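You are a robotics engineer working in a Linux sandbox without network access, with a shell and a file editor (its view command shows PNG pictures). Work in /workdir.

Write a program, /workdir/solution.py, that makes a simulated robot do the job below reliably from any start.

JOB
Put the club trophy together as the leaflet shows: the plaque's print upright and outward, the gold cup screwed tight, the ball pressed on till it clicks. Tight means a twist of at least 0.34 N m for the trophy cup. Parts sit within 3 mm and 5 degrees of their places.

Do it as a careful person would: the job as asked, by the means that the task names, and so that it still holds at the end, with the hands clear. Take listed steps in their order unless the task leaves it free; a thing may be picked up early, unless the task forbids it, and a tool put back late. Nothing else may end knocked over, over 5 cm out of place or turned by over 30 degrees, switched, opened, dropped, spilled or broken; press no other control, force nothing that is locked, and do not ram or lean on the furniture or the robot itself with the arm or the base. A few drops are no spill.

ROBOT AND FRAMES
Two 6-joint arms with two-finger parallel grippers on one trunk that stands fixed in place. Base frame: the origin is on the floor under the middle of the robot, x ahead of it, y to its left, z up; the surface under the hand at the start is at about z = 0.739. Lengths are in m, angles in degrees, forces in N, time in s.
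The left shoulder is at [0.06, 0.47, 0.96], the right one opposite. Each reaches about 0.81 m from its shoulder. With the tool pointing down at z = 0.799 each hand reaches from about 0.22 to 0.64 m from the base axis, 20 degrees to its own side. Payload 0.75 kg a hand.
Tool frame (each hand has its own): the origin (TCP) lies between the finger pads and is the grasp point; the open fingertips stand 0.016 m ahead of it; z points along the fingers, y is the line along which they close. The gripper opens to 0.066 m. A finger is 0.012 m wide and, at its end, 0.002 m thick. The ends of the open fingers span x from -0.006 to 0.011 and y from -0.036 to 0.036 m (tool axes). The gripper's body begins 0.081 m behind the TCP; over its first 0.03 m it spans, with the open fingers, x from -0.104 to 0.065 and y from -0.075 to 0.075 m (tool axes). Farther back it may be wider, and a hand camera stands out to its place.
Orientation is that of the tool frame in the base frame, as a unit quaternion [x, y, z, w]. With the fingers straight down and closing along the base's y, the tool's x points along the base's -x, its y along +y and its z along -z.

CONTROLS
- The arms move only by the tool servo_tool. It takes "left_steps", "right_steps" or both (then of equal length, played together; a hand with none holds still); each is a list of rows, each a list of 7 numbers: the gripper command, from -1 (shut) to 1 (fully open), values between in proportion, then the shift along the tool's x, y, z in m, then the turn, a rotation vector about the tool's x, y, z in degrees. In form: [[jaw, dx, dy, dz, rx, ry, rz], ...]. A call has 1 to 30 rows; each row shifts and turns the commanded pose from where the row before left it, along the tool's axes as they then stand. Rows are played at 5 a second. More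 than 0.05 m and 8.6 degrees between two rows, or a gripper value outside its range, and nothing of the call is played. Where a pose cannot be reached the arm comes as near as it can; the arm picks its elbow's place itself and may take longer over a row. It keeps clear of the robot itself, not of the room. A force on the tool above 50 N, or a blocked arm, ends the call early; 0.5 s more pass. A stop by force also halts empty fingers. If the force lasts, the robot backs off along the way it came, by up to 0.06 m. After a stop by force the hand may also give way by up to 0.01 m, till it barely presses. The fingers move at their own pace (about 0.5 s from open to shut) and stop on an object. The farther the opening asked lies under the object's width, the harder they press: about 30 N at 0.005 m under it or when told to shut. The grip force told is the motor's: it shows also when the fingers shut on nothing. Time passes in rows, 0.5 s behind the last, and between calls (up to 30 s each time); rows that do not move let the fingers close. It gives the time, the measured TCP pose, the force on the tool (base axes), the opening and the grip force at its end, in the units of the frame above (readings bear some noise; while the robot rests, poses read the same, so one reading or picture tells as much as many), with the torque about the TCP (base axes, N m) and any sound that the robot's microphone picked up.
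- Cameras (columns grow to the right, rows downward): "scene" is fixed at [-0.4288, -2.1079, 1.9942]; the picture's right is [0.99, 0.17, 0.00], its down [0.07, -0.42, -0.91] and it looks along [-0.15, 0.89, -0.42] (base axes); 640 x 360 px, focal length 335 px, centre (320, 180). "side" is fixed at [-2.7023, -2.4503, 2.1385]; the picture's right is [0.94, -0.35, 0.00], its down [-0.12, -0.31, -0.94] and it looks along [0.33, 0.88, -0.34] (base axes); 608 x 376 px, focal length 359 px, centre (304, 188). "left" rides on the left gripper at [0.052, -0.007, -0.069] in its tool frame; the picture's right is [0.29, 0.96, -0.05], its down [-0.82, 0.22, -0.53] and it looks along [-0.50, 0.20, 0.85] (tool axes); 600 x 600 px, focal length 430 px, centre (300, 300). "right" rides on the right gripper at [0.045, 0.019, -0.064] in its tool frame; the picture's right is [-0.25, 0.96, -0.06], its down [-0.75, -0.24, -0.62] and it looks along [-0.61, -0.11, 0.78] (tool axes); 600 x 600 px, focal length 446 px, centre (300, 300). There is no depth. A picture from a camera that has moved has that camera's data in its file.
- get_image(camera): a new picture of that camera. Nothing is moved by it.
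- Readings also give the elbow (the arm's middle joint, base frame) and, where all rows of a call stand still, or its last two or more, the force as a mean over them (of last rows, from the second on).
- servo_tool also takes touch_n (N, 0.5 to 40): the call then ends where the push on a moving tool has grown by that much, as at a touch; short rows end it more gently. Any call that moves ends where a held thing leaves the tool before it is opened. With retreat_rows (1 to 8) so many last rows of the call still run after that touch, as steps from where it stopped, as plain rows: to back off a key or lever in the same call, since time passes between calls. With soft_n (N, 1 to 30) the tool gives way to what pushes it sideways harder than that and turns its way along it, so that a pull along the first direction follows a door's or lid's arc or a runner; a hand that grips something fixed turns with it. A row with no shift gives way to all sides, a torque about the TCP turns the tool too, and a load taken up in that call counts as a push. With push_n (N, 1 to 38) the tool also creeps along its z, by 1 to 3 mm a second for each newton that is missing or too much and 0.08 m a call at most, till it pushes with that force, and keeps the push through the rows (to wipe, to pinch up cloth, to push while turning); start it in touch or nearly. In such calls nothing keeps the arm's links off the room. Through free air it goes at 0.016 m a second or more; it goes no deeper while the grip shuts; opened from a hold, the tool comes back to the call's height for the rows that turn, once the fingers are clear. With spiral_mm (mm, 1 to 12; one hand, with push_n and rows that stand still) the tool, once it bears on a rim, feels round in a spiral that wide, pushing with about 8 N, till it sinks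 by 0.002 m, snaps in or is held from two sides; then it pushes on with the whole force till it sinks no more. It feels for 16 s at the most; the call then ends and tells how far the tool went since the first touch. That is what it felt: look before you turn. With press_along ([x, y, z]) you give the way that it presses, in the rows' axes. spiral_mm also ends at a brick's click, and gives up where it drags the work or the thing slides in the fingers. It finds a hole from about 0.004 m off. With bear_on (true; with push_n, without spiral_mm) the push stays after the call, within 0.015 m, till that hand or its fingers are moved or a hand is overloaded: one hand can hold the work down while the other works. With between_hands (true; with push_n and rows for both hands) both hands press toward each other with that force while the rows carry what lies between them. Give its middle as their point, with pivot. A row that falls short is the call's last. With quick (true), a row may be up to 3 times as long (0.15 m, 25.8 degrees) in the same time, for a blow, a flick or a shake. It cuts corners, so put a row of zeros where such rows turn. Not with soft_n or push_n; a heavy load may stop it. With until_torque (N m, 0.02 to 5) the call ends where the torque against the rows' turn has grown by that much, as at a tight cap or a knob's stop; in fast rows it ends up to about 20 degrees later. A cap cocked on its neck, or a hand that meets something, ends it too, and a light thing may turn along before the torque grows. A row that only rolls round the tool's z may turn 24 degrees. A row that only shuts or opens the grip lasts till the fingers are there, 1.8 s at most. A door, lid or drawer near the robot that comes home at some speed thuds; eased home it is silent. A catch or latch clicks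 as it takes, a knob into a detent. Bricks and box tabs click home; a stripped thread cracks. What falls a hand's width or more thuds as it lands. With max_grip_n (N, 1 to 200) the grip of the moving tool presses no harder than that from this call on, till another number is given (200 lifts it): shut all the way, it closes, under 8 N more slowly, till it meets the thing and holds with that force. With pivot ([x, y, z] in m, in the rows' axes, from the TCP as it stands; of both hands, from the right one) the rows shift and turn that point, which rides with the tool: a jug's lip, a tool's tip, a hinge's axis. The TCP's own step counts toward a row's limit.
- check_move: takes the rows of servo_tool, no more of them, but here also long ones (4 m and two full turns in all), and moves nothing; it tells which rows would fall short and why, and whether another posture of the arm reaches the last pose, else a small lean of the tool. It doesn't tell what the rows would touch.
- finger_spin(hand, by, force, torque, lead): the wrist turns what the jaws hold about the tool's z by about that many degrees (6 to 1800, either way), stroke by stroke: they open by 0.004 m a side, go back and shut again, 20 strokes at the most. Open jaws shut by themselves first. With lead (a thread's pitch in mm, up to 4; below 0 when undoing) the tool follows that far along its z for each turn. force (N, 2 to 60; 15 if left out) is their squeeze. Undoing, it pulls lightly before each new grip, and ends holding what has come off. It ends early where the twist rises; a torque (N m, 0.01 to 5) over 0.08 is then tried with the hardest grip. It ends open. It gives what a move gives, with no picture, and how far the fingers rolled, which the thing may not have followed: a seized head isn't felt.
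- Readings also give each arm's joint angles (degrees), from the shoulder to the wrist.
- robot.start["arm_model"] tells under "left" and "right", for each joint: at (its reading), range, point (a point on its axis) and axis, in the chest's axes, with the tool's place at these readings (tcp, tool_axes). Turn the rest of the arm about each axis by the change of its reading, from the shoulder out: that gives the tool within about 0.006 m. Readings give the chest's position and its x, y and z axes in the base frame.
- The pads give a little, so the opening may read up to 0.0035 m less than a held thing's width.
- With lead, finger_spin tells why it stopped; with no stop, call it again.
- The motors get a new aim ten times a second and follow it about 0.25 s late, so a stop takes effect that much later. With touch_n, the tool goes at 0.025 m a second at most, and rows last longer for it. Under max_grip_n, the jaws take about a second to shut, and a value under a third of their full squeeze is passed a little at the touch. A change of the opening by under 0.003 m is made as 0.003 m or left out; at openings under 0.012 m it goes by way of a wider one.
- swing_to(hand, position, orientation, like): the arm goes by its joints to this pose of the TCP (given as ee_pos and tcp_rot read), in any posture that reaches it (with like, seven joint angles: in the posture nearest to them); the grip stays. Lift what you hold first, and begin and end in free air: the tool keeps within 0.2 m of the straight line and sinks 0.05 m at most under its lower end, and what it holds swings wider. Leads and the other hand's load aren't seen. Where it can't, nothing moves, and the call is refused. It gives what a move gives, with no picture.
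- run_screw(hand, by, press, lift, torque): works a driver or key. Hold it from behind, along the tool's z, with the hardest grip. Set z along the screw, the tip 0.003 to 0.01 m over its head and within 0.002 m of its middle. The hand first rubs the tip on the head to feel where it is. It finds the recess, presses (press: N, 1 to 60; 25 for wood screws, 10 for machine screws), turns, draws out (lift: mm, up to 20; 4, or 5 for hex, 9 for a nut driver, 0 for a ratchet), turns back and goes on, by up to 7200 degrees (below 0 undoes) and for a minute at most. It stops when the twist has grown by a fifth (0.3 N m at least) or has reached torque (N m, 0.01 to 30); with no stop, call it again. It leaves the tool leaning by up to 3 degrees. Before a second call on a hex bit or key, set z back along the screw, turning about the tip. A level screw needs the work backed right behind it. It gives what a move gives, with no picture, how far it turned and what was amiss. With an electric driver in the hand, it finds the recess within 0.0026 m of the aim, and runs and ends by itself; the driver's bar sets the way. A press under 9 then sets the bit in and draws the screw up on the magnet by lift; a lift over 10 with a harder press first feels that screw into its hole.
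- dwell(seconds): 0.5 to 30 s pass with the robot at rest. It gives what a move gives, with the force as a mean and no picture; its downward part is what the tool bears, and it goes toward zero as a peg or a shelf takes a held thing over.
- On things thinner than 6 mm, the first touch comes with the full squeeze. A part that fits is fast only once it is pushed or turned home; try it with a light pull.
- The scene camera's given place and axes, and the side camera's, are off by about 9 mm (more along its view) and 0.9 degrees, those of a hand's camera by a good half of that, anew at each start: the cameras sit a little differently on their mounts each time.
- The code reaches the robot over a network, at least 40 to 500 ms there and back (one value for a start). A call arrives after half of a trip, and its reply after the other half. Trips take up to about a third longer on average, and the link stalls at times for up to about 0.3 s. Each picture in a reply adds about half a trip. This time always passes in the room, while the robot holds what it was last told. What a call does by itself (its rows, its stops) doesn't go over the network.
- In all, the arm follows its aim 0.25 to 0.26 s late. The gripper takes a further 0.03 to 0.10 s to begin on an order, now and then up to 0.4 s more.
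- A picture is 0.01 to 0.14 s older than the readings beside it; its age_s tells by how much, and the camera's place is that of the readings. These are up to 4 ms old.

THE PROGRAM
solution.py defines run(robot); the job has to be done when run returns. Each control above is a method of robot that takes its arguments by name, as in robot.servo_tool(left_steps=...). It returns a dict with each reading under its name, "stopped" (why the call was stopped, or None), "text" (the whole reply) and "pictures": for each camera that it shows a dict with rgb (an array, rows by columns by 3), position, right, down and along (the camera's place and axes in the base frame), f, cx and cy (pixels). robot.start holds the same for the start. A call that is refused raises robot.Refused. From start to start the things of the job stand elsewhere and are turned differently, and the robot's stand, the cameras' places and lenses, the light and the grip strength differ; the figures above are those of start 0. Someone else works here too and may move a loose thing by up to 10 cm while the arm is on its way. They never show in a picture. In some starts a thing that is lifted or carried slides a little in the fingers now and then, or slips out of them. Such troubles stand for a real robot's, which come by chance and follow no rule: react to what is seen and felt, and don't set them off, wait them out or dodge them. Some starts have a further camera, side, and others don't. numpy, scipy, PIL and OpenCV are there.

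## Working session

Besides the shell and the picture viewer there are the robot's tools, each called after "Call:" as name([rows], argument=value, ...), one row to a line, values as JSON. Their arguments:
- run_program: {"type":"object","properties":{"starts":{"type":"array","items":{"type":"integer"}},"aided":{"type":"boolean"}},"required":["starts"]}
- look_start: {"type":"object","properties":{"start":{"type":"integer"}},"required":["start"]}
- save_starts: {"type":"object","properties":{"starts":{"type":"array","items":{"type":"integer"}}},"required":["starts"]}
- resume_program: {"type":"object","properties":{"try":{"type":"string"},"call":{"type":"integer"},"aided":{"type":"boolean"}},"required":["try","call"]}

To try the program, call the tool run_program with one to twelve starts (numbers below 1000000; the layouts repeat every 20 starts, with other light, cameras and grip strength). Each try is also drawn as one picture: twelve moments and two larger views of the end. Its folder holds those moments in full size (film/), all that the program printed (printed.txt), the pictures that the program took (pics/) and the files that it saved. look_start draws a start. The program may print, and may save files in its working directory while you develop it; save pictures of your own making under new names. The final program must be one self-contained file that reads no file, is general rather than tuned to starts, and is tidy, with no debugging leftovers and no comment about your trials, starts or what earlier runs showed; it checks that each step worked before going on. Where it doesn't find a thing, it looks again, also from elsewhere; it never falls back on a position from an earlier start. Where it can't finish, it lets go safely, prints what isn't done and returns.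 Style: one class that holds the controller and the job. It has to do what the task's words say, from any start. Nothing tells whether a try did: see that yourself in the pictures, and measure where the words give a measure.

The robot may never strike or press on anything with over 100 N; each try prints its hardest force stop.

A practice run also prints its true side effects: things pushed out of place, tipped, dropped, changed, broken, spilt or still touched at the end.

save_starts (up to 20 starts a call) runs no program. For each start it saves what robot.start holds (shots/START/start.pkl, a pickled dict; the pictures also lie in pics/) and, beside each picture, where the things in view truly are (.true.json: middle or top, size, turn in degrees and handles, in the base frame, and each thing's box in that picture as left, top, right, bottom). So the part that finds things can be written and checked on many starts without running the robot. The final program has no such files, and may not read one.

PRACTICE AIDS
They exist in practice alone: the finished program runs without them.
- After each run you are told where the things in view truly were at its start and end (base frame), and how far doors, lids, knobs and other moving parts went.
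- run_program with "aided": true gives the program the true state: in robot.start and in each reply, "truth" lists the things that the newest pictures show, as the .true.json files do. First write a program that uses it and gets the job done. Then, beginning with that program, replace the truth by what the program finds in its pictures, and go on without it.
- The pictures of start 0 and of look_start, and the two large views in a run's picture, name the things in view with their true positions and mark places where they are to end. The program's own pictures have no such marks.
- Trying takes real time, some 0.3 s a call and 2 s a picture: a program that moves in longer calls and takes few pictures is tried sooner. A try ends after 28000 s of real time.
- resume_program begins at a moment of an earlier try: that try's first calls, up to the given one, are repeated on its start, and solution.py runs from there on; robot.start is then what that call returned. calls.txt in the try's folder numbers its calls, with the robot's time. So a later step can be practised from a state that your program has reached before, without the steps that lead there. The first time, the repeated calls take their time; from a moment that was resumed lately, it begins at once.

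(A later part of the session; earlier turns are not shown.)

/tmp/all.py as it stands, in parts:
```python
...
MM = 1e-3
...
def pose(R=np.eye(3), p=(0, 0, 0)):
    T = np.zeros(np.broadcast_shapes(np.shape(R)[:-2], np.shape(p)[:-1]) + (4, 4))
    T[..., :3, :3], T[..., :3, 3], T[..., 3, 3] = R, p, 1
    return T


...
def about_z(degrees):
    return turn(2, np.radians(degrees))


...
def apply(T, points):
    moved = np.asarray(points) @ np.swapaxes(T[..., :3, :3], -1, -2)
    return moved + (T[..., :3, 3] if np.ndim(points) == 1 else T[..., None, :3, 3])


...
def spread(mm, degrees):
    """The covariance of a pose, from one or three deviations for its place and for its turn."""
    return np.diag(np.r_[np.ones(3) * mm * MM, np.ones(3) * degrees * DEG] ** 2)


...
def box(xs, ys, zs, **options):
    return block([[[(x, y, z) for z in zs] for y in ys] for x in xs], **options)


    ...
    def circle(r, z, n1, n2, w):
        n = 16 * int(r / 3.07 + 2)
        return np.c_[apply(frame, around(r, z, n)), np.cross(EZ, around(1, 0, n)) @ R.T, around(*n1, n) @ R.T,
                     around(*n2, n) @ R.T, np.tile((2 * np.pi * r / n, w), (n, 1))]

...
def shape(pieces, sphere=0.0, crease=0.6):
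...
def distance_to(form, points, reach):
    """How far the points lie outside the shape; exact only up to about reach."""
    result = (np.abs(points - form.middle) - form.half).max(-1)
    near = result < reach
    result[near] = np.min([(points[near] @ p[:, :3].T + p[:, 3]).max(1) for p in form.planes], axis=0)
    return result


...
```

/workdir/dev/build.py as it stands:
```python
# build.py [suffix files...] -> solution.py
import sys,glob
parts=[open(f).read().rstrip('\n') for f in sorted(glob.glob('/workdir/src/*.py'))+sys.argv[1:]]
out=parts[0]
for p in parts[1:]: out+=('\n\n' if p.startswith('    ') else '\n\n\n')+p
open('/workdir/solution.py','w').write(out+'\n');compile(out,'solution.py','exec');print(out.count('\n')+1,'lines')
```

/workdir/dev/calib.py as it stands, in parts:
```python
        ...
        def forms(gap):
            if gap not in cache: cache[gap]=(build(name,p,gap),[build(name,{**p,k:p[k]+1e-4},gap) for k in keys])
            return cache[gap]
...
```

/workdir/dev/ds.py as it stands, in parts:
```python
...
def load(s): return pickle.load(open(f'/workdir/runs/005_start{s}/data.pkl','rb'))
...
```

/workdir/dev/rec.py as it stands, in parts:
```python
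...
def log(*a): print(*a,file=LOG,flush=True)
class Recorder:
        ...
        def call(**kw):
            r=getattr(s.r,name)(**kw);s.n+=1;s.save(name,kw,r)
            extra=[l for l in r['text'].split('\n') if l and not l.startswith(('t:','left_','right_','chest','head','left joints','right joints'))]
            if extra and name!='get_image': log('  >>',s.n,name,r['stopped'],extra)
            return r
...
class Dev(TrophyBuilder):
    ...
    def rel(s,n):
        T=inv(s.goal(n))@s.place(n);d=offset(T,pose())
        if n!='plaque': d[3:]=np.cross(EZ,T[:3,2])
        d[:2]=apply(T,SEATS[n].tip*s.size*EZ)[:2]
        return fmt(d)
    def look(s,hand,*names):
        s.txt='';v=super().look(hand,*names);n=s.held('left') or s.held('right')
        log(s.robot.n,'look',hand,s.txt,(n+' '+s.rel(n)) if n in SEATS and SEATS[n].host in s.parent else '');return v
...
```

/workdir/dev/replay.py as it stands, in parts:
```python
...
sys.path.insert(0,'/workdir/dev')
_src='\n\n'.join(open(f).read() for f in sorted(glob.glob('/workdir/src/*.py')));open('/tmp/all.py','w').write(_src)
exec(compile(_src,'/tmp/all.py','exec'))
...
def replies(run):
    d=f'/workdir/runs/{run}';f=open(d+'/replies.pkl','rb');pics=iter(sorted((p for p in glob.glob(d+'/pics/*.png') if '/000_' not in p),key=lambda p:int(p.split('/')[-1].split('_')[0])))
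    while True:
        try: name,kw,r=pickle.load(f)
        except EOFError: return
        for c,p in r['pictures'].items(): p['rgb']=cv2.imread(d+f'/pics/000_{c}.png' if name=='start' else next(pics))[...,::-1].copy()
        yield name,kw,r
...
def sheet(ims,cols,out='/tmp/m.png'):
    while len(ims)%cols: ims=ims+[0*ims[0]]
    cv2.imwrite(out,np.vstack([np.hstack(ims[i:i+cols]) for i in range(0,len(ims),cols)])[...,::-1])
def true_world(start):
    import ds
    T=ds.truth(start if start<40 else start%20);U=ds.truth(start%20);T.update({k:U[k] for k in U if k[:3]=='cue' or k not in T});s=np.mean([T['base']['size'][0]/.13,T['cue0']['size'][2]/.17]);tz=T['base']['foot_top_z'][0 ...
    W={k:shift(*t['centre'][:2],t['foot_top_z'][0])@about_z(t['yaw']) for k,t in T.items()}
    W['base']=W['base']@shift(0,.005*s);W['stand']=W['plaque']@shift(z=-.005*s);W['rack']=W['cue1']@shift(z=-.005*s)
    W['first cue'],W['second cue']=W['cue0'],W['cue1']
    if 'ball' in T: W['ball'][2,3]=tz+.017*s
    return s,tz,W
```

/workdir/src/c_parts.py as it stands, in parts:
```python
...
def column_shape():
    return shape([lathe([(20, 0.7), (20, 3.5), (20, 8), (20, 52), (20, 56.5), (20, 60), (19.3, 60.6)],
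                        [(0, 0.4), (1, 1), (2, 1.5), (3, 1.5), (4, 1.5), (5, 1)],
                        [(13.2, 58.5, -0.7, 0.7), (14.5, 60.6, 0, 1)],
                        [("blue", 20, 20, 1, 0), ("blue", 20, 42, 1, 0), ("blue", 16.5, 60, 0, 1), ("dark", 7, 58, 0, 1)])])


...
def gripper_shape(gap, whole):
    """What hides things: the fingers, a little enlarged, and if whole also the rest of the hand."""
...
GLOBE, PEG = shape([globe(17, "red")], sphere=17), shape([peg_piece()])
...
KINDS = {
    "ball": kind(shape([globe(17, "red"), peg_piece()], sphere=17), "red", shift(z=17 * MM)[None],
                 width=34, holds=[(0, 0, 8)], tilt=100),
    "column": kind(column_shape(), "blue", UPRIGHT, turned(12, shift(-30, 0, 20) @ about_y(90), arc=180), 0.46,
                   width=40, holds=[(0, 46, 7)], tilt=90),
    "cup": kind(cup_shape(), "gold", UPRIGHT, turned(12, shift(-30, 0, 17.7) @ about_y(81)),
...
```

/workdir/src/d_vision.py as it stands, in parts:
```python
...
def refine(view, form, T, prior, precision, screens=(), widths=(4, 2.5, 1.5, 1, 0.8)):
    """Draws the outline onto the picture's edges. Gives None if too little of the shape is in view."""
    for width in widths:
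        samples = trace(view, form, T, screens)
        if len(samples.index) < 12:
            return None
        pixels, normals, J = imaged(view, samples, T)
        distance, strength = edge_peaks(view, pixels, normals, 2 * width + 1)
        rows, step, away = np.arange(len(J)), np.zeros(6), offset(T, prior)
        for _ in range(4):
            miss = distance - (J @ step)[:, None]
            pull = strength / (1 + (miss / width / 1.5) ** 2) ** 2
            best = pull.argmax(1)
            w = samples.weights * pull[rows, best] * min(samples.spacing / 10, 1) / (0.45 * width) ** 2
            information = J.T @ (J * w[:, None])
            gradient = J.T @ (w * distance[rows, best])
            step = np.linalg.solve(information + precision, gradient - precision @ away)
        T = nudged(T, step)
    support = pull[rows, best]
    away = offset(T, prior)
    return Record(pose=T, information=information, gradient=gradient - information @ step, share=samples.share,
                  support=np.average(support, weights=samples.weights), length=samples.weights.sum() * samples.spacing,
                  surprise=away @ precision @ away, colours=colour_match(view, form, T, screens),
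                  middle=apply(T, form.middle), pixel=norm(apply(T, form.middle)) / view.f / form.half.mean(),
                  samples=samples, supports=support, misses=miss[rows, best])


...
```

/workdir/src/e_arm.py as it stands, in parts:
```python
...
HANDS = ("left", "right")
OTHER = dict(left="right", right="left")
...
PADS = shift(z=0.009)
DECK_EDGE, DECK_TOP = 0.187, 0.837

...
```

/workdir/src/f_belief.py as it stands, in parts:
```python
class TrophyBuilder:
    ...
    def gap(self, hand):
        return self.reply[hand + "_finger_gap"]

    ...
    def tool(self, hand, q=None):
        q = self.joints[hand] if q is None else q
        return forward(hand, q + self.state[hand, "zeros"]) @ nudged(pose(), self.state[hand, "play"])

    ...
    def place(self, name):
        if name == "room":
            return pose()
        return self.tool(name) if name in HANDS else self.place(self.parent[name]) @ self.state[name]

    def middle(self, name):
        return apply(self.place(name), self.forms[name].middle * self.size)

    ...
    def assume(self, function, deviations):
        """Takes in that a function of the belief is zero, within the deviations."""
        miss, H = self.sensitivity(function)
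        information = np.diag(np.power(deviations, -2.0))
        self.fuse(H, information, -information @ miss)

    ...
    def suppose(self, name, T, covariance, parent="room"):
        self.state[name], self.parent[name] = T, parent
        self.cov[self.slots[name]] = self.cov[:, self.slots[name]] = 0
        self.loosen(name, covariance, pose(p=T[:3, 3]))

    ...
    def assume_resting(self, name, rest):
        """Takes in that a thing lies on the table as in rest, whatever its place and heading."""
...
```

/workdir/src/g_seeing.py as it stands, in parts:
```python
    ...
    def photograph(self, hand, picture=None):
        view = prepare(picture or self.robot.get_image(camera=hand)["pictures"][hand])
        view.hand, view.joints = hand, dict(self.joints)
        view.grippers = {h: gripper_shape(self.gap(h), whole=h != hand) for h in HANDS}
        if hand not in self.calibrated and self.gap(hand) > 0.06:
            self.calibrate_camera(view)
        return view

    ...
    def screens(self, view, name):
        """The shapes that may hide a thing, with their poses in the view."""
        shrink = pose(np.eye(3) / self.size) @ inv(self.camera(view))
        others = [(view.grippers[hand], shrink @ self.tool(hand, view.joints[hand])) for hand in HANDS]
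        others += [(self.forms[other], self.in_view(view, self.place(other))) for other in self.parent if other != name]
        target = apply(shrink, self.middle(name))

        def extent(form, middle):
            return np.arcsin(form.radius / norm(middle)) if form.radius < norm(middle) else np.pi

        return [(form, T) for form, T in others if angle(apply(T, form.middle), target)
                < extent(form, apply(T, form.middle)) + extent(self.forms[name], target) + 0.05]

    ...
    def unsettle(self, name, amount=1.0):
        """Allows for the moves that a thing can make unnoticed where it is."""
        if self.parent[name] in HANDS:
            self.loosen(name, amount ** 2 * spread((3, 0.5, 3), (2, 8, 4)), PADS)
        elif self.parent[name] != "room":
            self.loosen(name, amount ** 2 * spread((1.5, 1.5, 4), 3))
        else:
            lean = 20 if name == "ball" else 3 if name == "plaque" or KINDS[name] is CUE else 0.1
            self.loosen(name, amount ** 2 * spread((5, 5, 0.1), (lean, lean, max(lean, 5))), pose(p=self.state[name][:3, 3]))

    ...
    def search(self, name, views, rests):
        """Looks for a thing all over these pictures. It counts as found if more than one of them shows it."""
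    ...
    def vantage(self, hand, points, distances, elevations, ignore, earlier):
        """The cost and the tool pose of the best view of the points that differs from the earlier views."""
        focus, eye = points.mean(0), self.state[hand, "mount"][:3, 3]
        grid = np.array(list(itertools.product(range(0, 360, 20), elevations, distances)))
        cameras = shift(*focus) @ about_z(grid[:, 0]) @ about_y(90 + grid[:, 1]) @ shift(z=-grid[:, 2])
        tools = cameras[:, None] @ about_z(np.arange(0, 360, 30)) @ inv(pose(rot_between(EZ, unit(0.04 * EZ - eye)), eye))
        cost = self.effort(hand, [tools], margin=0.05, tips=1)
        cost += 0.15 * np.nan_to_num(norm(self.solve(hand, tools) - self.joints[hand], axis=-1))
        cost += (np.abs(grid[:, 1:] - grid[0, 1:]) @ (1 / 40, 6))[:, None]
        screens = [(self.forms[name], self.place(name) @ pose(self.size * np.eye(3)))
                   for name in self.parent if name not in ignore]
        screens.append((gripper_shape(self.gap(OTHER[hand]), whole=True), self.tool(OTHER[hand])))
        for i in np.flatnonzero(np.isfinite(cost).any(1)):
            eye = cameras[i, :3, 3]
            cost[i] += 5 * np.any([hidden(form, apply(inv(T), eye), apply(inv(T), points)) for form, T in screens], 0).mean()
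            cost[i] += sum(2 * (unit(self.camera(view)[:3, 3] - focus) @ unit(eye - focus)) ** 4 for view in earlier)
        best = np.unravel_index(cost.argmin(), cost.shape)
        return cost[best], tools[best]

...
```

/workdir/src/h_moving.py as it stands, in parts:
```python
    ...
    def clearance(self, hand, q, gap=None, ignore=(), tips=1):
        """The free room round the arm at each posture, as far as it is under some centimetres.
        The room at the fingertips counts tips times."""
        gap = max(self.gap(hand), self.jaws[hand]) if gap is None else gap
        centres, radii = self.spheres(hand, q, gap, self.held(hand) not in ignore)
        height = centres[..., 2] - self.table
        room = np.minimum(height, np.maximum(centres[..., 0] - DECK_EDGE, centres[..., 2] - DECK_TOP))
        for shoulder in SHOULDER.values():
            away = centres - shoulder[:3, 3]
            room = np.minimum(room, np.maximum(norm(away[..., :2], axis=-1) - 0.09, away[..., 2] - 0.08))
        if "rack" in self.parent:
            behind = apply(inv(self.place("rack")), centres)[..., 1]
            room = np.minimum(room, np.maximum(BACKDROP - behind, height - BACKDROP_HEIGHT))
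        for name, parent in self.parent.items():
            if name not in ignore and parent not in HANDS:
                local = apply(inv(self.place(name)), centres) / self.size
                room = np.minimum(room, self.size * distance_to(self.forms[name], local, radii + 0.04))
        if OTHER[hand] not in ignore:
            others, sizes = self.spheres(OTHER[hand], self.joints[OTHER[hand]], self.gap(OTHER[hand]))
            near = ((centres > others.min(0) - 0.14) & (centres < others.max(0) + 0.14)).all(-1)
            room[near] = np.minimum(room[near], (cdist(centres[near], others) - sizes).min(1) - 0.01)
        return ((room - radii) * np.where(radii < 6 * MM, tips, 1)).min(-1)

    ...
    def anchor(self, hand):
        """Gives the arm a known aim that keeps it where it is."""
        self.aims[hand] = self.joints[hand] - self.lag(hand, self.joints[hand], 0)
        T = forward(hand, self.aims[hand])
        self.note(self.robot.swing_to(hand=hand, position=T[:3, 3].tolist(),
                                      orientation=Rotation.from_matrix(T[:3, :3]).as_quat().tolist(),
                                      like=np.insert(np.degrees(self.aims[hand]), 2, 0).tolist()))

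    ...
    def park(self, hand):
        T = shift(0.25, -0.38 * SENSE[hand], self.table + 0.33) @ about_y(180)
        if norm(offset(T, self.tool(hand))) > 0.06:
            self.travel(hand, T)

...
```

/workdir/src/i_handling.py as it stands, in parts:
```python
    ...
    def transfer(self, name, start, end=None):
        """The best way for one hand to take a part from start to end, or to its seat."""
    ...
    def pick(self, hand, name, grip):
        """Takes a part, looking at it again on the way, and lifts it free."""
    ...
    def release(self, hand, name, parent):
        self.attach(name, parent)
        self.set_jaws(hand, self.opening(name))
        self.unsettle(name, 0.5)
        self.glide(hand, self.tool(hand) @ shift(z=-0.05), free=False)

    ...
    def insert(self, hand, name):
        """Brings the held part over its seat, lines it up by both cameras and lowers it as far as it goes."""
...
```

View /tmp/m.png

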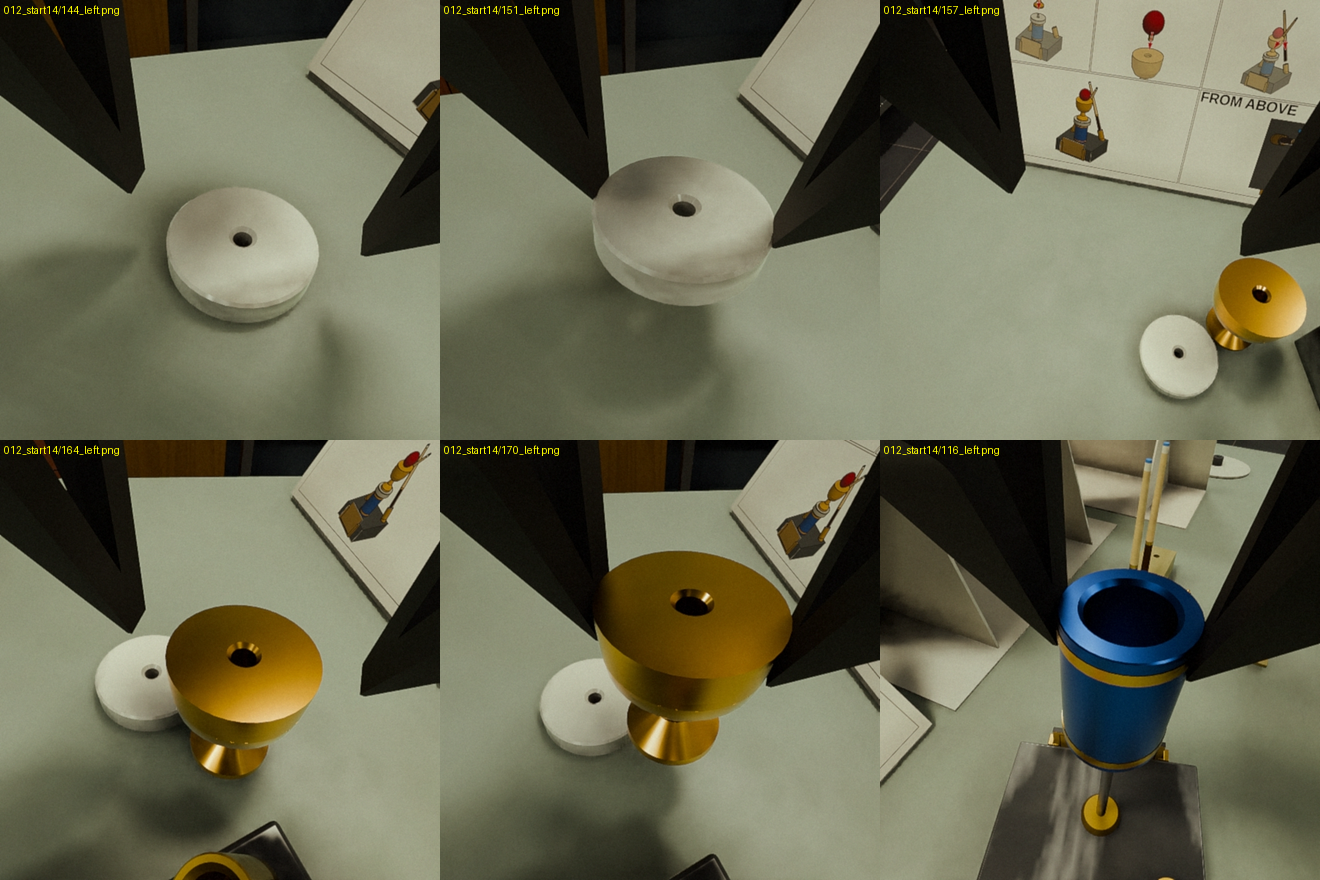

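```bash
cd /workdir && cat dev/ds.py; cat > /tmp/a.py <<'E'
exec(open('dev/replay.py').read())
for i,(n,kw,r) in enumerate(replies('012_start39')):
    if i in (72,79,80,81,82,83,95,96,98,99,146,148,149,150,159): print(i,n,r['right_joint angles'],r['right_ee_pos'],r['right_contact_force'],len(kw.get('right_steps',[])),r['t'])
    if i==148: print(r['text'])
E
python /tmp/a.py
```

```text
import pickle,glob,json,numpy as np,sys
sys.path.insert(0,'/workdir/dev')
from kin import *
def truth(s):
    T={}
    for c in ('scene','left','right'):
        n=0
        for t in json.load(open(f'/workdir/shots/{s}/pics/000_{c}.true.json'))['things']:
            k=t['name'].split()[-1]
            if k=='cue': k='cue%d'%n;n+=1
            if k=='finial':k='ball'
            T.setdefault(k,t)
    return T
def load(s): return pickle.load(open(f'/workdir/runs/005_start{s}/data.pkl','rb'))
def proj(P,C,X):
    Y=(np.atleast_2d(X)-C[:3,3])@C[:3,:3];return Y[:,:2]/Y[:,2:]*P['f']+300
72 servo_tool [70.7, 60.4, 0.0, 29.6, -12.3, 88.6, 83.0] [0.2967, 0.0781, 0.862] [-5.0, -12.2, -0.9] 23 177.7
79 servo_tool [71.3, 63.4, 0.0, 27.4, -13.0, 88.2, 84.3] [0.2944, 0.0822, 0.8422] [-4.4, -12.7, -0.7] 6 197.6
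80 servo_tool [71.3, 63.7, 0.0, 25.6, -13.1, 89.9, 84.0] [0.2947, 0.0819, 0.8486] [-4.4, -11.4, -0.9] 3 198.8
81 servo_tool [71.2, 65.9, 0.0, 23.2, -13.1, 91.3, 84.1] [0.2951, 0.0805, 0.8389] [0.0, 2.5, 1.1] 3 200.1
82 servo_tool [71.1, 65.9, 0.0, 21.7, -13.3, 92.4, 83.7] [0.2965, 0.0805, 0.8456] [0.4, 0.2, -1.3] 3 201.3
83 servo_tool [71.2, 65.9, 0.0, 22.2, -13.1, 92.2, 83.8] [0.2957, 0.0804, 0.8434] [0.4, -0.4, 0.2] 3 202.5
95 servo_tool [71.2, 62.0, 0.0, 31.3, -13.2, 85.4, 84.7] [0.2958, 0.0805, 0.8361] [4.2, 13.3, 0.7] 5 217.2
96 servo_tool [71.2, 61.9, 0.0, 31.5, -13.2, 85.1, 84.8] [0.2959, 0.0808, 0.8361] [-3.5, -9.8, 11.1] 6 219.1
98 servo_tool [71.2, 62.6, 0.0, 28.7, -13.0, 88.2, 84.1] [0.2951, 0.0791, 0.8438] [1.3, 6.8, 1.3] 6 221.6
99 servo_tool [71.2, 62.0, 0.0, 30.0, -13.0, 87.1, 84.3] [0.2954, 0.0795, 0.8438] [4.4, 14.8, -1.1] 3 222.8
146 servo_tool [71.2, 61.6, 0.0, 32.2, -13.1, 85.1, 84.9] [0.2953, 0.0792, 0.8361] [-1.9, -2.1, 12.2] 6 284.4
148 servo_tool [71.2, 61.7, 0.0, 31.4, -13.2, 87.4, 84.5] [0.2937, 0.0741, 0.8394] [-3.5, -9.0, -2.2] 6 287.0
t: 287.0
left_ee_pos: [0.0922, -0.0165, 0.9595]
left_tcp_rot: [-0.116, 0.934, 0.008, 0.339]
left_contact_force: [1.1, 5.7, 0.0]
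left_moment: [0.16, 0.04, 0.09]
left_finger_gap: 0.066
left_finger_force: 0.2
left_joint angles: [100.5, 34.7, 0.0, 66.8, -37.1, 92.9, 117.6]
left_elbow: [0.0201, 0.2539, 1.173]
right_ee_pos: [0.2937, 0.0741, 0.8394]
right_tcp_rot: [0.11, 0.987, -0.029, 0.112]
right_contact_force: [-3.5, -9.0, -2.2]
right_moment: [0.12, -0.07, 0.04]
right_finger_gap: 0.0031
right_finger_force: 33.3
right_joint angles: [71.2, 61.7, 0.0, 31.4, -13.2, 87.4, 84.5]
right_elbow: [0.1539, -0.193, 1.05]
right joints allow a turn about the tool's z of: [90.0, -260.0]
chest position: [-0.0001, -0.0002, 0.9599]
chest axes: [[1.0, 0.0, 0.0], [0.0, 1.0, 0.0], [0.0, 0.0, 1.0]]
149 servo_tool [71.0, 62.4, 0.0, 30.2, -13.0, 87.6, 84.2] [0.2955, 0.0754, 0.8381] [-3.1, -5.7, 0.3] 4 288.4
150 servo_tool [71.2, 62.4, 0.0, 29.4, -13.1, 87.3, 84.5] [0.2948, 0.0803, 0.8428] [3.6, 13.0, -1.1] 3 289.6
159 servo_tool [71.2, 61.4, 0.0, 30.9, -13.2, 87.6, 84.3] [0.2942, 0.076, 0.8455] [-4.3, -9.7, -0.8] 6 301.9
```

```bash
cd /workdir && cat > dev/pics.py <<'E'
# pics.py run cols size call[:x,y,r]... -> /tmp/m.png ; draws the logged fits with -f
import sys
exec(open('/workdir/dev/replay.py').read())
a=[x for x in sys.argv[1:] if x!='-f'];run,cols,size=a[0],int(a[1]),int(a[2]);P={i:list(r['pictures'].values())[0]['rgb'] for i,(n,kw,r) in enumerate(replies(run)) if r['pictures']}
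F=[];f=open(f'/workdir/runs/{run}/fits.pkl','rb')
while 1:
    try: F.append(pickle.load(f))
    except EOFError: break
ims=[]
for s in a[3:]:
    n=int(s.split(':')[0]);x,y,r=300,300,300;t=''
    if ':' in s:
        o=s.split(':')[1]
        if o[0].isdigit(): x,y,r=map(float,o.split(','));x,y=599-x,599-y
        else: px=[g[3] for g in F if g[0]==n and g[1].startswith(o)][0];x,y=(px.min(0)+px.max(0))/2;r=np.ptp(px,axis=0).max()/2+25
    k=size/2/r;M=np.array([[-k,0,size/2+k*x],[0,-k,size/2+k*y]]);im=cv2.warpAffine((255*(P[n]/255)**.7).astype('u1'),M,(size,size),flags=cv2.INTER_CUBIC)
    for g in F:
        if g[0]==n and '-f' in sys.argv:
            t+=' %s %.2f'%(g[1][:3],g[5])
            for q,v in zip(g[3]@M[:,:2].T+M[:,2],g[4]): cv2.circle(im,tuple(np.round(q*8).astype(int)),7,(0,255,0) if v>.4 else (255,0,255),-1,cv2.LINE_AA,3)
    cv2.putText(im,str(n)+t,(3,14),0,.45,(255,255,0));ims.append(im)
sheet(ims,cols)
E
python dev/pics.py 012_start14 3 440 32 34 55:pla 64:pla 72:pla 76:pla -f
```

```text
(no output)
```

View /tmp/m.png

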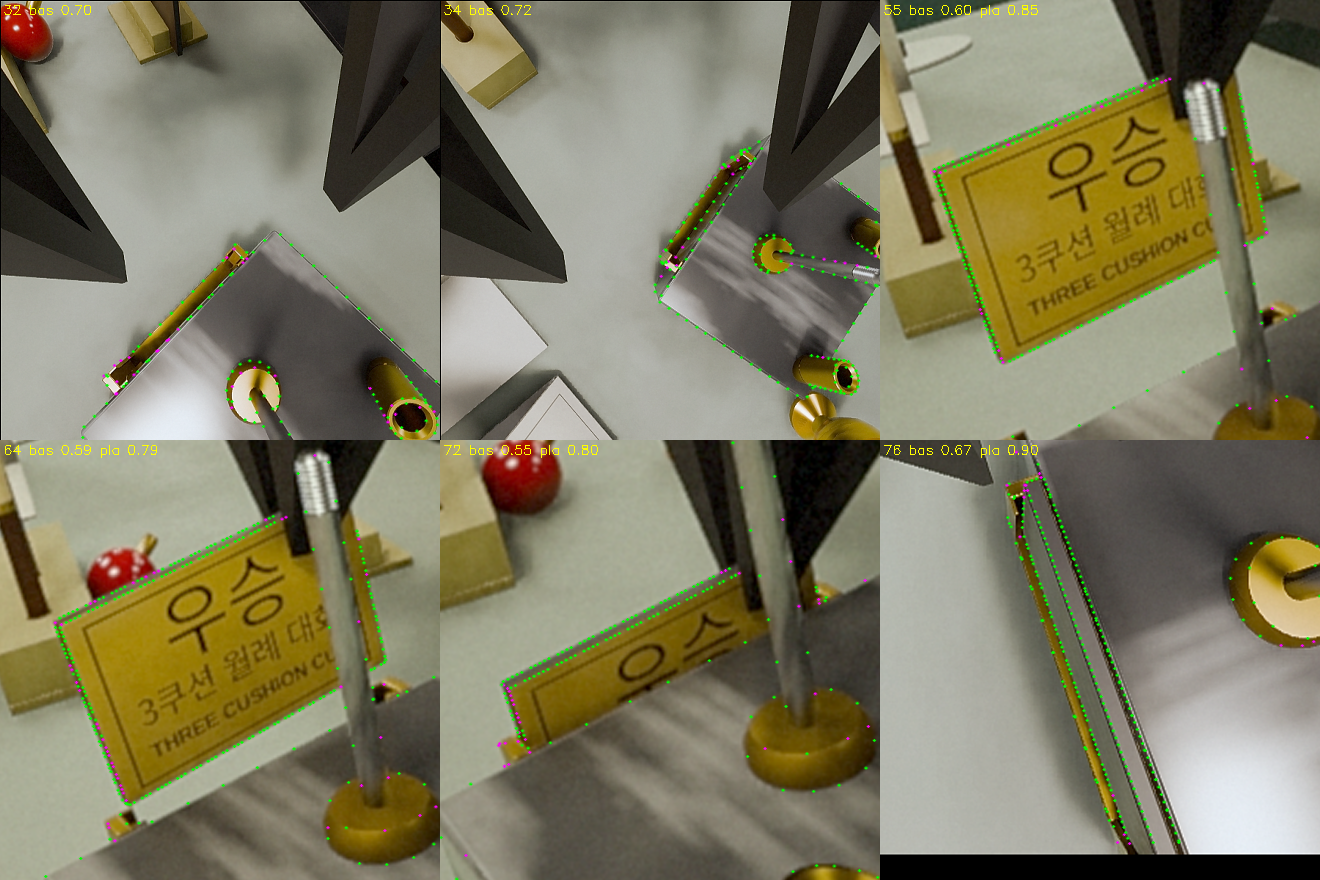

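```bash
cd /workdir && python dev/pics.py 012_start14 4 330 32:322,347,25 32:155,522,25 34:315,358,22 34:415,218,22 76:pla 64:pla 32:565,565,40 52
```

```text
(no output)
```

View /tmp/m.png

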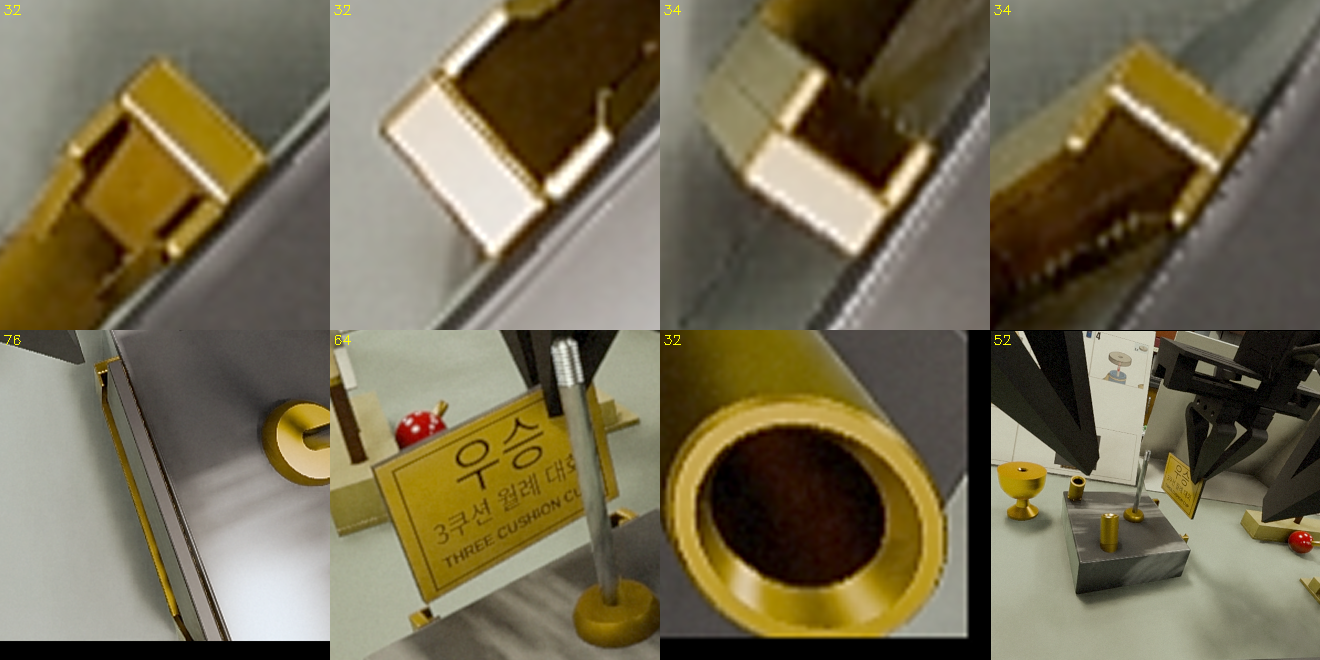

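```bash
cd /workdir && python dev/pics.py 012_start14 3 440 85:col 91:col 93:col -f; cp /tmp/m.png /tmp/m1.png;  python dev/pics.py 012_start39 3 440 75:bas 97:bas 147:pla -f; python -c "
import cv2,numpy as np
cv2.imwrite('/tmp/m.png',np.vstack([cv2.imread('/tmp/m1.png'),cv2.imread('/tmp/m.png')]))"
```

```text
(no output)
```

View /tmp/m.png

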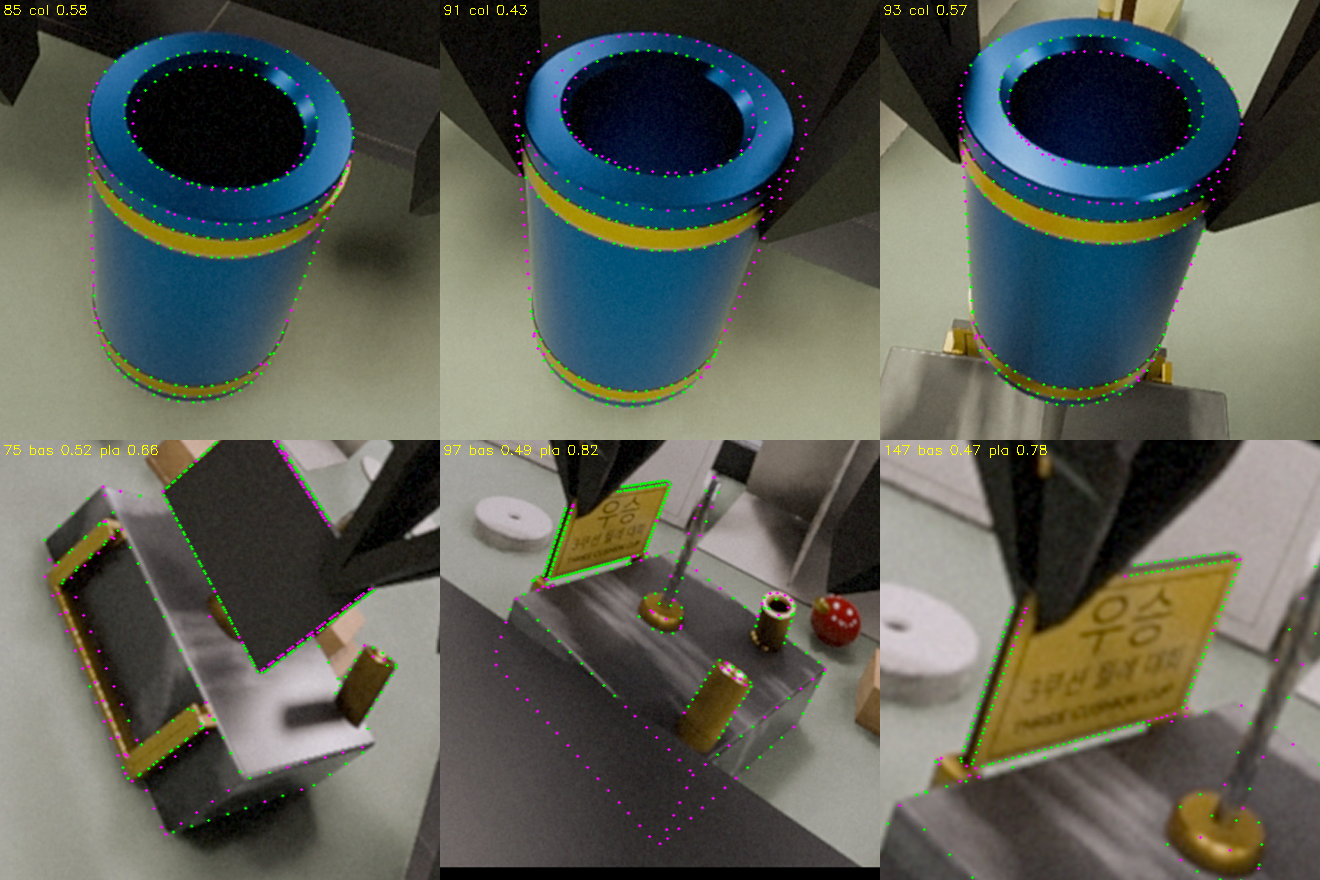

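```bash
cd /workdir && cat > dev/ed.py <<'E'
import glob
def sub(a,b):
    hits=[f for f in glob.glob('/workdir/src/*.py') if a in open(f).read()]
    assert len(hits)==1 and open(hits[0]).read().count(a)==1,(hits,a[:70])
    s=open(hits[0]).read();open(hits[0],'w').write(s.replace(a,b))
def method(name,text):
    """replace a whole def"""
    import re
    for f in glob.glob('/workdir/src/*.py'):
        s=open(f).read();m=re.search(r'^( *)def %s\('%name,s,re.M)
        if m:
            e=re.compile(r'\n\n+(?= {0,%d}\S)'%len(m.group(1))).search(s,m.end())
            end=e.start() if e else len(s.rstrip('\n'))
            open(f,'w').write(s[:m.start()]+text.strip('\n')+s[end:] if text else s[:m.start()]+(s[e.end():] if e else ''));return
    raise KeyError(name)
E
cat > /tmp/e.py <<'E'
exec(open('/workdir/dev/ed.py').read())
sub("    for width in widths:\n","    for width in np.array(widths) * max(0.4 * MM * view.f / max(norm(apply(T, form.middle)), 0.07), 1):\n")
sub("(20, 8), (20, 52), (20, 56.5), (20, 60), (19.3, 60.6)]","(19.8, 8), (19.8, 52), (20, 56.5), (19.8, 60), (19.3, 60.6)]")
sub("DECK_EDGE, DECK_TOP = 0.187, 0.837","DECK = shape([box((-400, 187), (-700, 700), (600, 837))])")
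sub("np.maximum(centres[..., 0] - DECK_EDGE, centres[..., 2] - DECK_TOP))","distance_to(DECK, centres, 0))")
sub("for hand in HANDS]\n        others += [(self.forms","for hand in HANDS] + [(DECK, shrink)]\n        others += [(self.forms")
sub("screens.append((gripper_shape(self.gap(OTHER[hand]), whole=True), self.tool(OTHER[hand])))","screens += [(gripper_shape(self.gap(OTHER[hand]), whole=True), self.tool(OTHER[hand])), (DECK, pose())]")
sub("spread((3, 0.5, 3), (2, 8, 4)), PADS)","spread((4, 0.5, 5), (2, 8, 4)), PADS)")
E
python /tmp/e.py
cat >> dev/rec.py <<'E'
START=int(os.getcwd().split('start')[-1].split('_')[0])
def seed(robot):
    import sys;sys.path.insert(0,'/workdir/dev');src=open('/workdir/dev/replay.py').read();exec(src[src.index('def true_world'):],globals())
    b=Dev(Recorder(robot))
    for h in HANDS: b.photograph(h,robot.start['pictures'][h]);b.anchor(h)
    s,tz,W=true_world(START)
    b.assume(lambda:np.array([b.size-s,b.table-tz]),[.01,.002])
    for n in KINDS:
        b.suppose(n,W[n],spread((3,3,1.5),(.3,.3,1)))
        if KINDS[n].rests is not None: b.assume_resting(n,KINDS[n].rests[0])
    if b.place('rack')[0,1]<0: b.state['rack']=b.state['rack']@about_z(180)
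    b.forms['ball']=GLOBE
    for h in HANDS: b.park(h)
    return b
def keep(b,tag):
    pickle.dump({k:v for k,v in b.__dict__.items() if k!='robot'},open('state_%s.pkl'%tag,'wb'));log(b.robot.n,'KEEP',tag)
def revive(robot,run,tag):
    b=Dev.__new__(Dev);b.__dict__.update(pickle.load(open('/workdir/runs/%s_start%d/state_%s.pkl'%(run,START,tag),'rb')));b.robot=Recorder(robot);return b
E
cat > /tmp/t.py <<'E'
def run(robot):
    b=seed(robot);log(b.place('rack')[:2,1],apply(inv(b.place('rack')),b.middle('cup')))
    for n in ('column','disc','cup'):
        p=b.transfer(n,b.place(n));log(n,p.cost,p.hand)
        b.pick(p.hand,n,p.grip)
        b.insert(p.hand,n)
        if n=='cup': break
        b.release(p.hand,n,'base');b.look(OTHER[p.hand],'base',n);log('FINAL',n,b.rel(n));b.done.append(n)
    keep(b,'cup')
E
python dev/build.py dev/rec.py /tmp/t.py; python - <<'E'
exec(open('/workdir/dev/replay.py').read())
for s in range(20):
    k,tz,W=true_world(s);R=W['rack'];print(s,np.degrees(np.arctan2(R[1,0],R[0,0])).round(),apply(inv(R),W['cup'][:3,3])[:2],apply(inv(R),np.zeros(3))[:2],end=' | ')
E
```

```text
1481 lines
0 -86.0 [-0.47  0.01] [-0.27 -0.54] | 1 -94.0 [-0.38 -0.05] [-0.35 -0.45] | 2 -85.0 [-0.5  -0.14] [-0.23 -0.49] | 3 -85.0 [-0.27 -0.06] [-0.35 -0.39] | 4 -86.0 [-0.46  0.01] [-0.28 -0.45] | 5 -83.0 [-0.38 -0.13] [-0.21 -0.41] | 6 -94.0 [-0.43 -0.18] [-0.21 -0.41] | 7 -85.0 [-0.62 -0.09] [-0.31 -0.53] | 8 -94.0 [-0.38  0.03] [-0.27 -0.54] | 9 -95.0 [-0.57 -0.03] [-0.27 -0.41] | 10 -97.0 [-0.52 -0.09] [-0.26 -0.53] | 11 -94.0 [-0.13 -0.  ] [-0.28 -0.38] | 12 -92.0 [-0.45 -0.08] [-0.3  -0.51] | 13 -94.0 [-0.37 -0.06] [-0.18 -0.51] | 14 -91.0 [-0.4  -0.02] [-0.3  -0.43] | 15 -94.0 [-0.33 -0.07] [-0.27 -0.4 ] | 16 -89.0 [-0.42 -0.18] [-0.23 -0.51] | 17 -85.0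 [-0.24 -0.18] [-0.18 -0.52] | 18 -86.0 [-0.59 -0.09] [-0.24 -0.45] | 19 -86.0 [-0.57 -0.13] [-0.22 -0.41] | 
```

Call:
run_program(starts=[6,19,11,5], aided=true)

```text
start 6: the program ran to its end; ended at 218 s after 99 calls; force stops 0; side effects: tr cup is still touched; picture: runs/013_start6/film.png
truly, at the start (base frame, m): trophy base middle [0.365, -0.009, 0.801], turned 13.0 degrees; model cue middle [0.398, -0.183, 0.831], turned -94.0 degrees; model cue middle [0.394, -0.24, 0.831], turned -94.0 degrees; trophy column middle [0.362, 0.287, 0.769], turned 54.0 degrees; marble disc middle [0.234, 0.086, 0.744], turned -3.0 degrees; plaque middle [0.266, -0.202, 0.769], turned -94.0 degrees; trophy cup middle [0.249, 0.202, 0.769], turned 119.0 degrees; ball finial middle [0.223, -0.164, 0.758], turned 82.0 degrees; trophy leaflet middle [0.626, 0.228, 0.873], turned -95.0 degrees; wiring chart middle [0.582, -0.217, 0.873], turned 86.0 degrees
truly, at the end (base frame, m): trophy base middle [0.365, -0.009, 0.801], turned 13.0 degrees; model cue middle [0.398, -0.183, 0.831], turned -94.0 degrees; model cue middle [0.394, -0.24, 0.831], turned -94.0 degrees; trophy column middle [0.368, -0.019, 0.81], turned -86.0 degrees; marble disc middle [0.368, -0.02, 0.848], turned 82.0 degrees; plaque middle [0.266, -0.202, 0.769], turned -94.0 degrees; trophy cup middle [0.368, -0.019, 0.89], turned -128.0 degrees; ball finial middle [0.223, -0.164, 0.758], turned 82.0 degrees; wiring chart middle [0.582, -0.217, 0.873], turned 86.0 degrees; trophy leaflet middle [0.626, 0.228, 0.873], turned -95.0 degrees

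start 19: the program crashed; ended at 193 s after 83 calls; force stops 0; side effects: none; picture: runs/013_start19/film.png
truly, at the start (base frame, m): trophy base middle [0.313, 0.009, 0.803], turned 166.0 degrees; model cue middle [0.422, -0.131, 0.833], turned -86.0 degrees; model cue middle [0.426, -0.189, 0.833], turned -86.0 degrees; trophy column middle [0.405, 0.326, 0.77], turned -55.0 degrees; marble disc middle [0.375, 0.16, 0.744], turned -160.0 degrees; plaque middle [0.294, -0.168, 0.77], turned -86.0 degrees; trophy cup middle [0.257, 0.375, 0.77], turned 114.0 degrees; ball finial middle [0.471, -0.066, 0.758], turned -48.0 degrees; trophy leaflet middle [0.568, 0.291, 0.866], turned -79.0 degrees; wiring chart middle [0.609, -0.141, 0.866], turned 94.0 degrees
truly, at the end (base frame, m): trophy base middle [0.313, 0.009, 0.803], turned 166.0 degrees; model cue middle [0.422, -0.131, 0.833], turned -86.0 degrees; model cue middle [0.426, -0.189, 0.833], turned -86.0 degrees; trophy column middle [0.316, 0.018, 0.812], turned 164.0 degrees; marble disc middle [0.316, 0.018, 0.85], turned 165.0 degrees; plaque middle [0.294, -0.168, 0.77], turned -86.0 degrees; trophy cup middle [0.308, 0.443, 0.761], turned -61.0 degrees; ball finial middle [0.471, -0.066, 0.758], turned -48.0 degrees; trophy leaflet middle [0.568, 0.291, 0.866], turned -79.0 degrees
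Traceback (most recent call last):
  File "solution.py", line 1477, in run
    b.pick(p.hand,n,p.grip)
    ~~~~~~^^^^^^^^^^^^^^^^^
  File "solution.py", line 1448, in f
    try: return getattr(TrophyBuilder,m)(s,*a,**k)
                ~~~~~~~~~~~~~~~~~~~~~~~~^^^^^^^^^^
  File "solution.py", line 1325, in pick
    self.glide(hand, shift(z=self.rise(name, False)) @ self.tool(hand), 0.006, free=False)
    ~~~~~~~~~~^^^^^^^^^^^^^^^^^^^^^^^^^^^^^^^^^^^^^^^^^^^^^^^^^^^^^^^^^^^^^^^^^^^^^^^^^^^^
  File "solution.py", line 1440, in glide
    super().glide(hand,T,*a,**k);n=s.held(hand)
    ~~~~~~~~~~~~~^^^^^^^^^^^^^^^
  File "solution.py", line 1201, in glide
    self.follow(hand, path[1:], free)
    ~~~~~~~~~~~^^^^^^^^^^^^^^^^^^^^^^
  File "solution.py", line 1188, in follow
    self.command(hand, path - self.lag(hand, path, np.vstack([way[0], way])))
    ~~~~~~~~~~~~^^^^^^^^^^^^^^^^^^^^^^^^^^^^^^^^^^^^^^^^^^^^^^^^^^^^^^^^^^^^^
  File "solution.py", line 1180, in command
    raise RuntimeError(f"the {hand} arm stopped: {reason}")
RuntimeError: the left arm stopped: stopped in row 8 (left hand): the held thing left the tool; the commanded pose is now the measured one

start 11: the program ran to its end; ended at 227 s after 112 calls; force stops 0; side effects: tr cup is still touched; picture: runs/013_start11/film.png
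truly, at the start (base frame, m): trophy base middle [0.3, 0.057, 0.801], turned -7.0 degrees; model cue middle [0.364, -0.256, 0.83], turned -94.0 degrees; model cue middle [0.36, -0.31, 0.83], turned -94.0 degrees; trophy column middle [0.315, 0.194, 0.77], turned -74.0 degrees; marble disc middle [0.403, 0.15, 0.746], turned 96.0 degrees; plaque middle [0.256, -0.253, 0.77], turned -94.0 degrees; trophy cup middle [0.366, -0.184, 0.77], turned 127.0 degrees; ball finial middle [0.306, -0.405, 0.755], turned 138.0 degrees; trophy leaflet middle [0.585, 0.151, 0.864], turned -89.0 degrees; wiring chart middle [0.548, -0.29, 0.864], turned 86.0 degrees
truly, at the end (base frame, m): trophy base middle [0.301, 0.057, 0.801], turned -7.0 degrees; model cue middle [0.364, -0.256, 0.83], turned -94.0 degrees; model cue middle [0.36, -0.31, 0.83], turned -94.0 degrees; trophy column middle [0.299, 0.047, 0.81], turned -7.0 degrees; marble disc middle [0.3, 0.047, 0.846], turned 44.0 degrees; plaque middle [0.256, -0.253, 0.77], turned -94.0 degrees; trophy cup middle [0.3, 0.048, 0.886], turned -165.0 degrees; ball finial middle [0.306, -0.405, 0.755], turned 138.0 degrees; trophy leaflet middle [0.585, 0.151, 0.864], turned -89.0 degrees; wiring chart middle [0.548, -0.29, 0.864], turned 86.0 degrees

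start 5: the program crashed; ended at 111 s after 43 calls; force stops 0; side effects: none; picture: runs/013_start5/film.png
truly, at the start (base frame, m): trophy base middle [0.383, 0.1, 0.812], turned -37.0 degrees; model cue middle [0.421, -0.096, 0.843], turned -83.0 degrees; model cue middle [0.428, -0.155, 0.843], turned -83.0 degrees; trophy column middle [0.257, -0.02, 0.779], turned 42.0 degrees; marble disc middle [0.319, 0.328, 0.753], turned 6.0 degrees; plaque middle [0.296, -0.14, 0.779], turned -83.0 degrees; trophy cup middle [0.255, 0.203, 0.779], turned 32.0 degrees; ball finial middle [0.241, -0.167, 0.767], turned 70.0 degrees; trophy leaflet middle [0.562, 0.35, 0.876], turned -80.0 degrees; wiring chart middle [0.609, -0.098, 0.876], turned 97.0 degrees
truly, at the end (base frame, m): trophy base middle [0.383, 0.099, 0.812], turned -37.0 degrees; model cue middle [0.421, -0.096, 0.843], turned -83.0 degrees; model cue middle [0.428, -0.155, 0.843], turned -83.0 degrees; trophy column middle [0.378, 0.091, 0.821], turned -31.0 degrees; marble disc middle [0.377, 0.323, 0.753], turned 6.0 degrees; plaque middle [0.296, -0.14, 0.779], turned -83.0 degrees; trophy cup middle [0.255, 0.203, 0.779], turned 32.0 degrees; ball finial middle [0.241, -0.167, 0.767], turned 70.0 degrees; trophy leaflet middle [0.562, 0.35, 0.876], turned -80.0 degrees
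Traceback (most recent call last):
  File "solution.py", line 1477, in run
    b.pick(p.hand,n,p.grip)
    ~~~~~~^^^^^^^^^^^^^^^^^
  File "solution.py", line 1448, in f
    try: return getattr(TrophyBuilder,m)(s,*a,**k)
                ~~~~~~~~~~~~~~~~~~~~~~~~^^^^^^^^^^
  File "solution.py", line 1311, in pick
    self.require(self.look(hand, name), name)
    ~~~~~~~~~~~~^^^^^^^^^^^^^^^^^^^^^^^^^^^^^
  File "solution.py", line 1097, in require
    self.lose(name)
    ~~~~~~~~~^^^^^^
  File "solution.py", line 1102, in lose
    raise RuntimeError(f"the {name} isn't where it was")
RuntimeError: the disc isn't where it was
```

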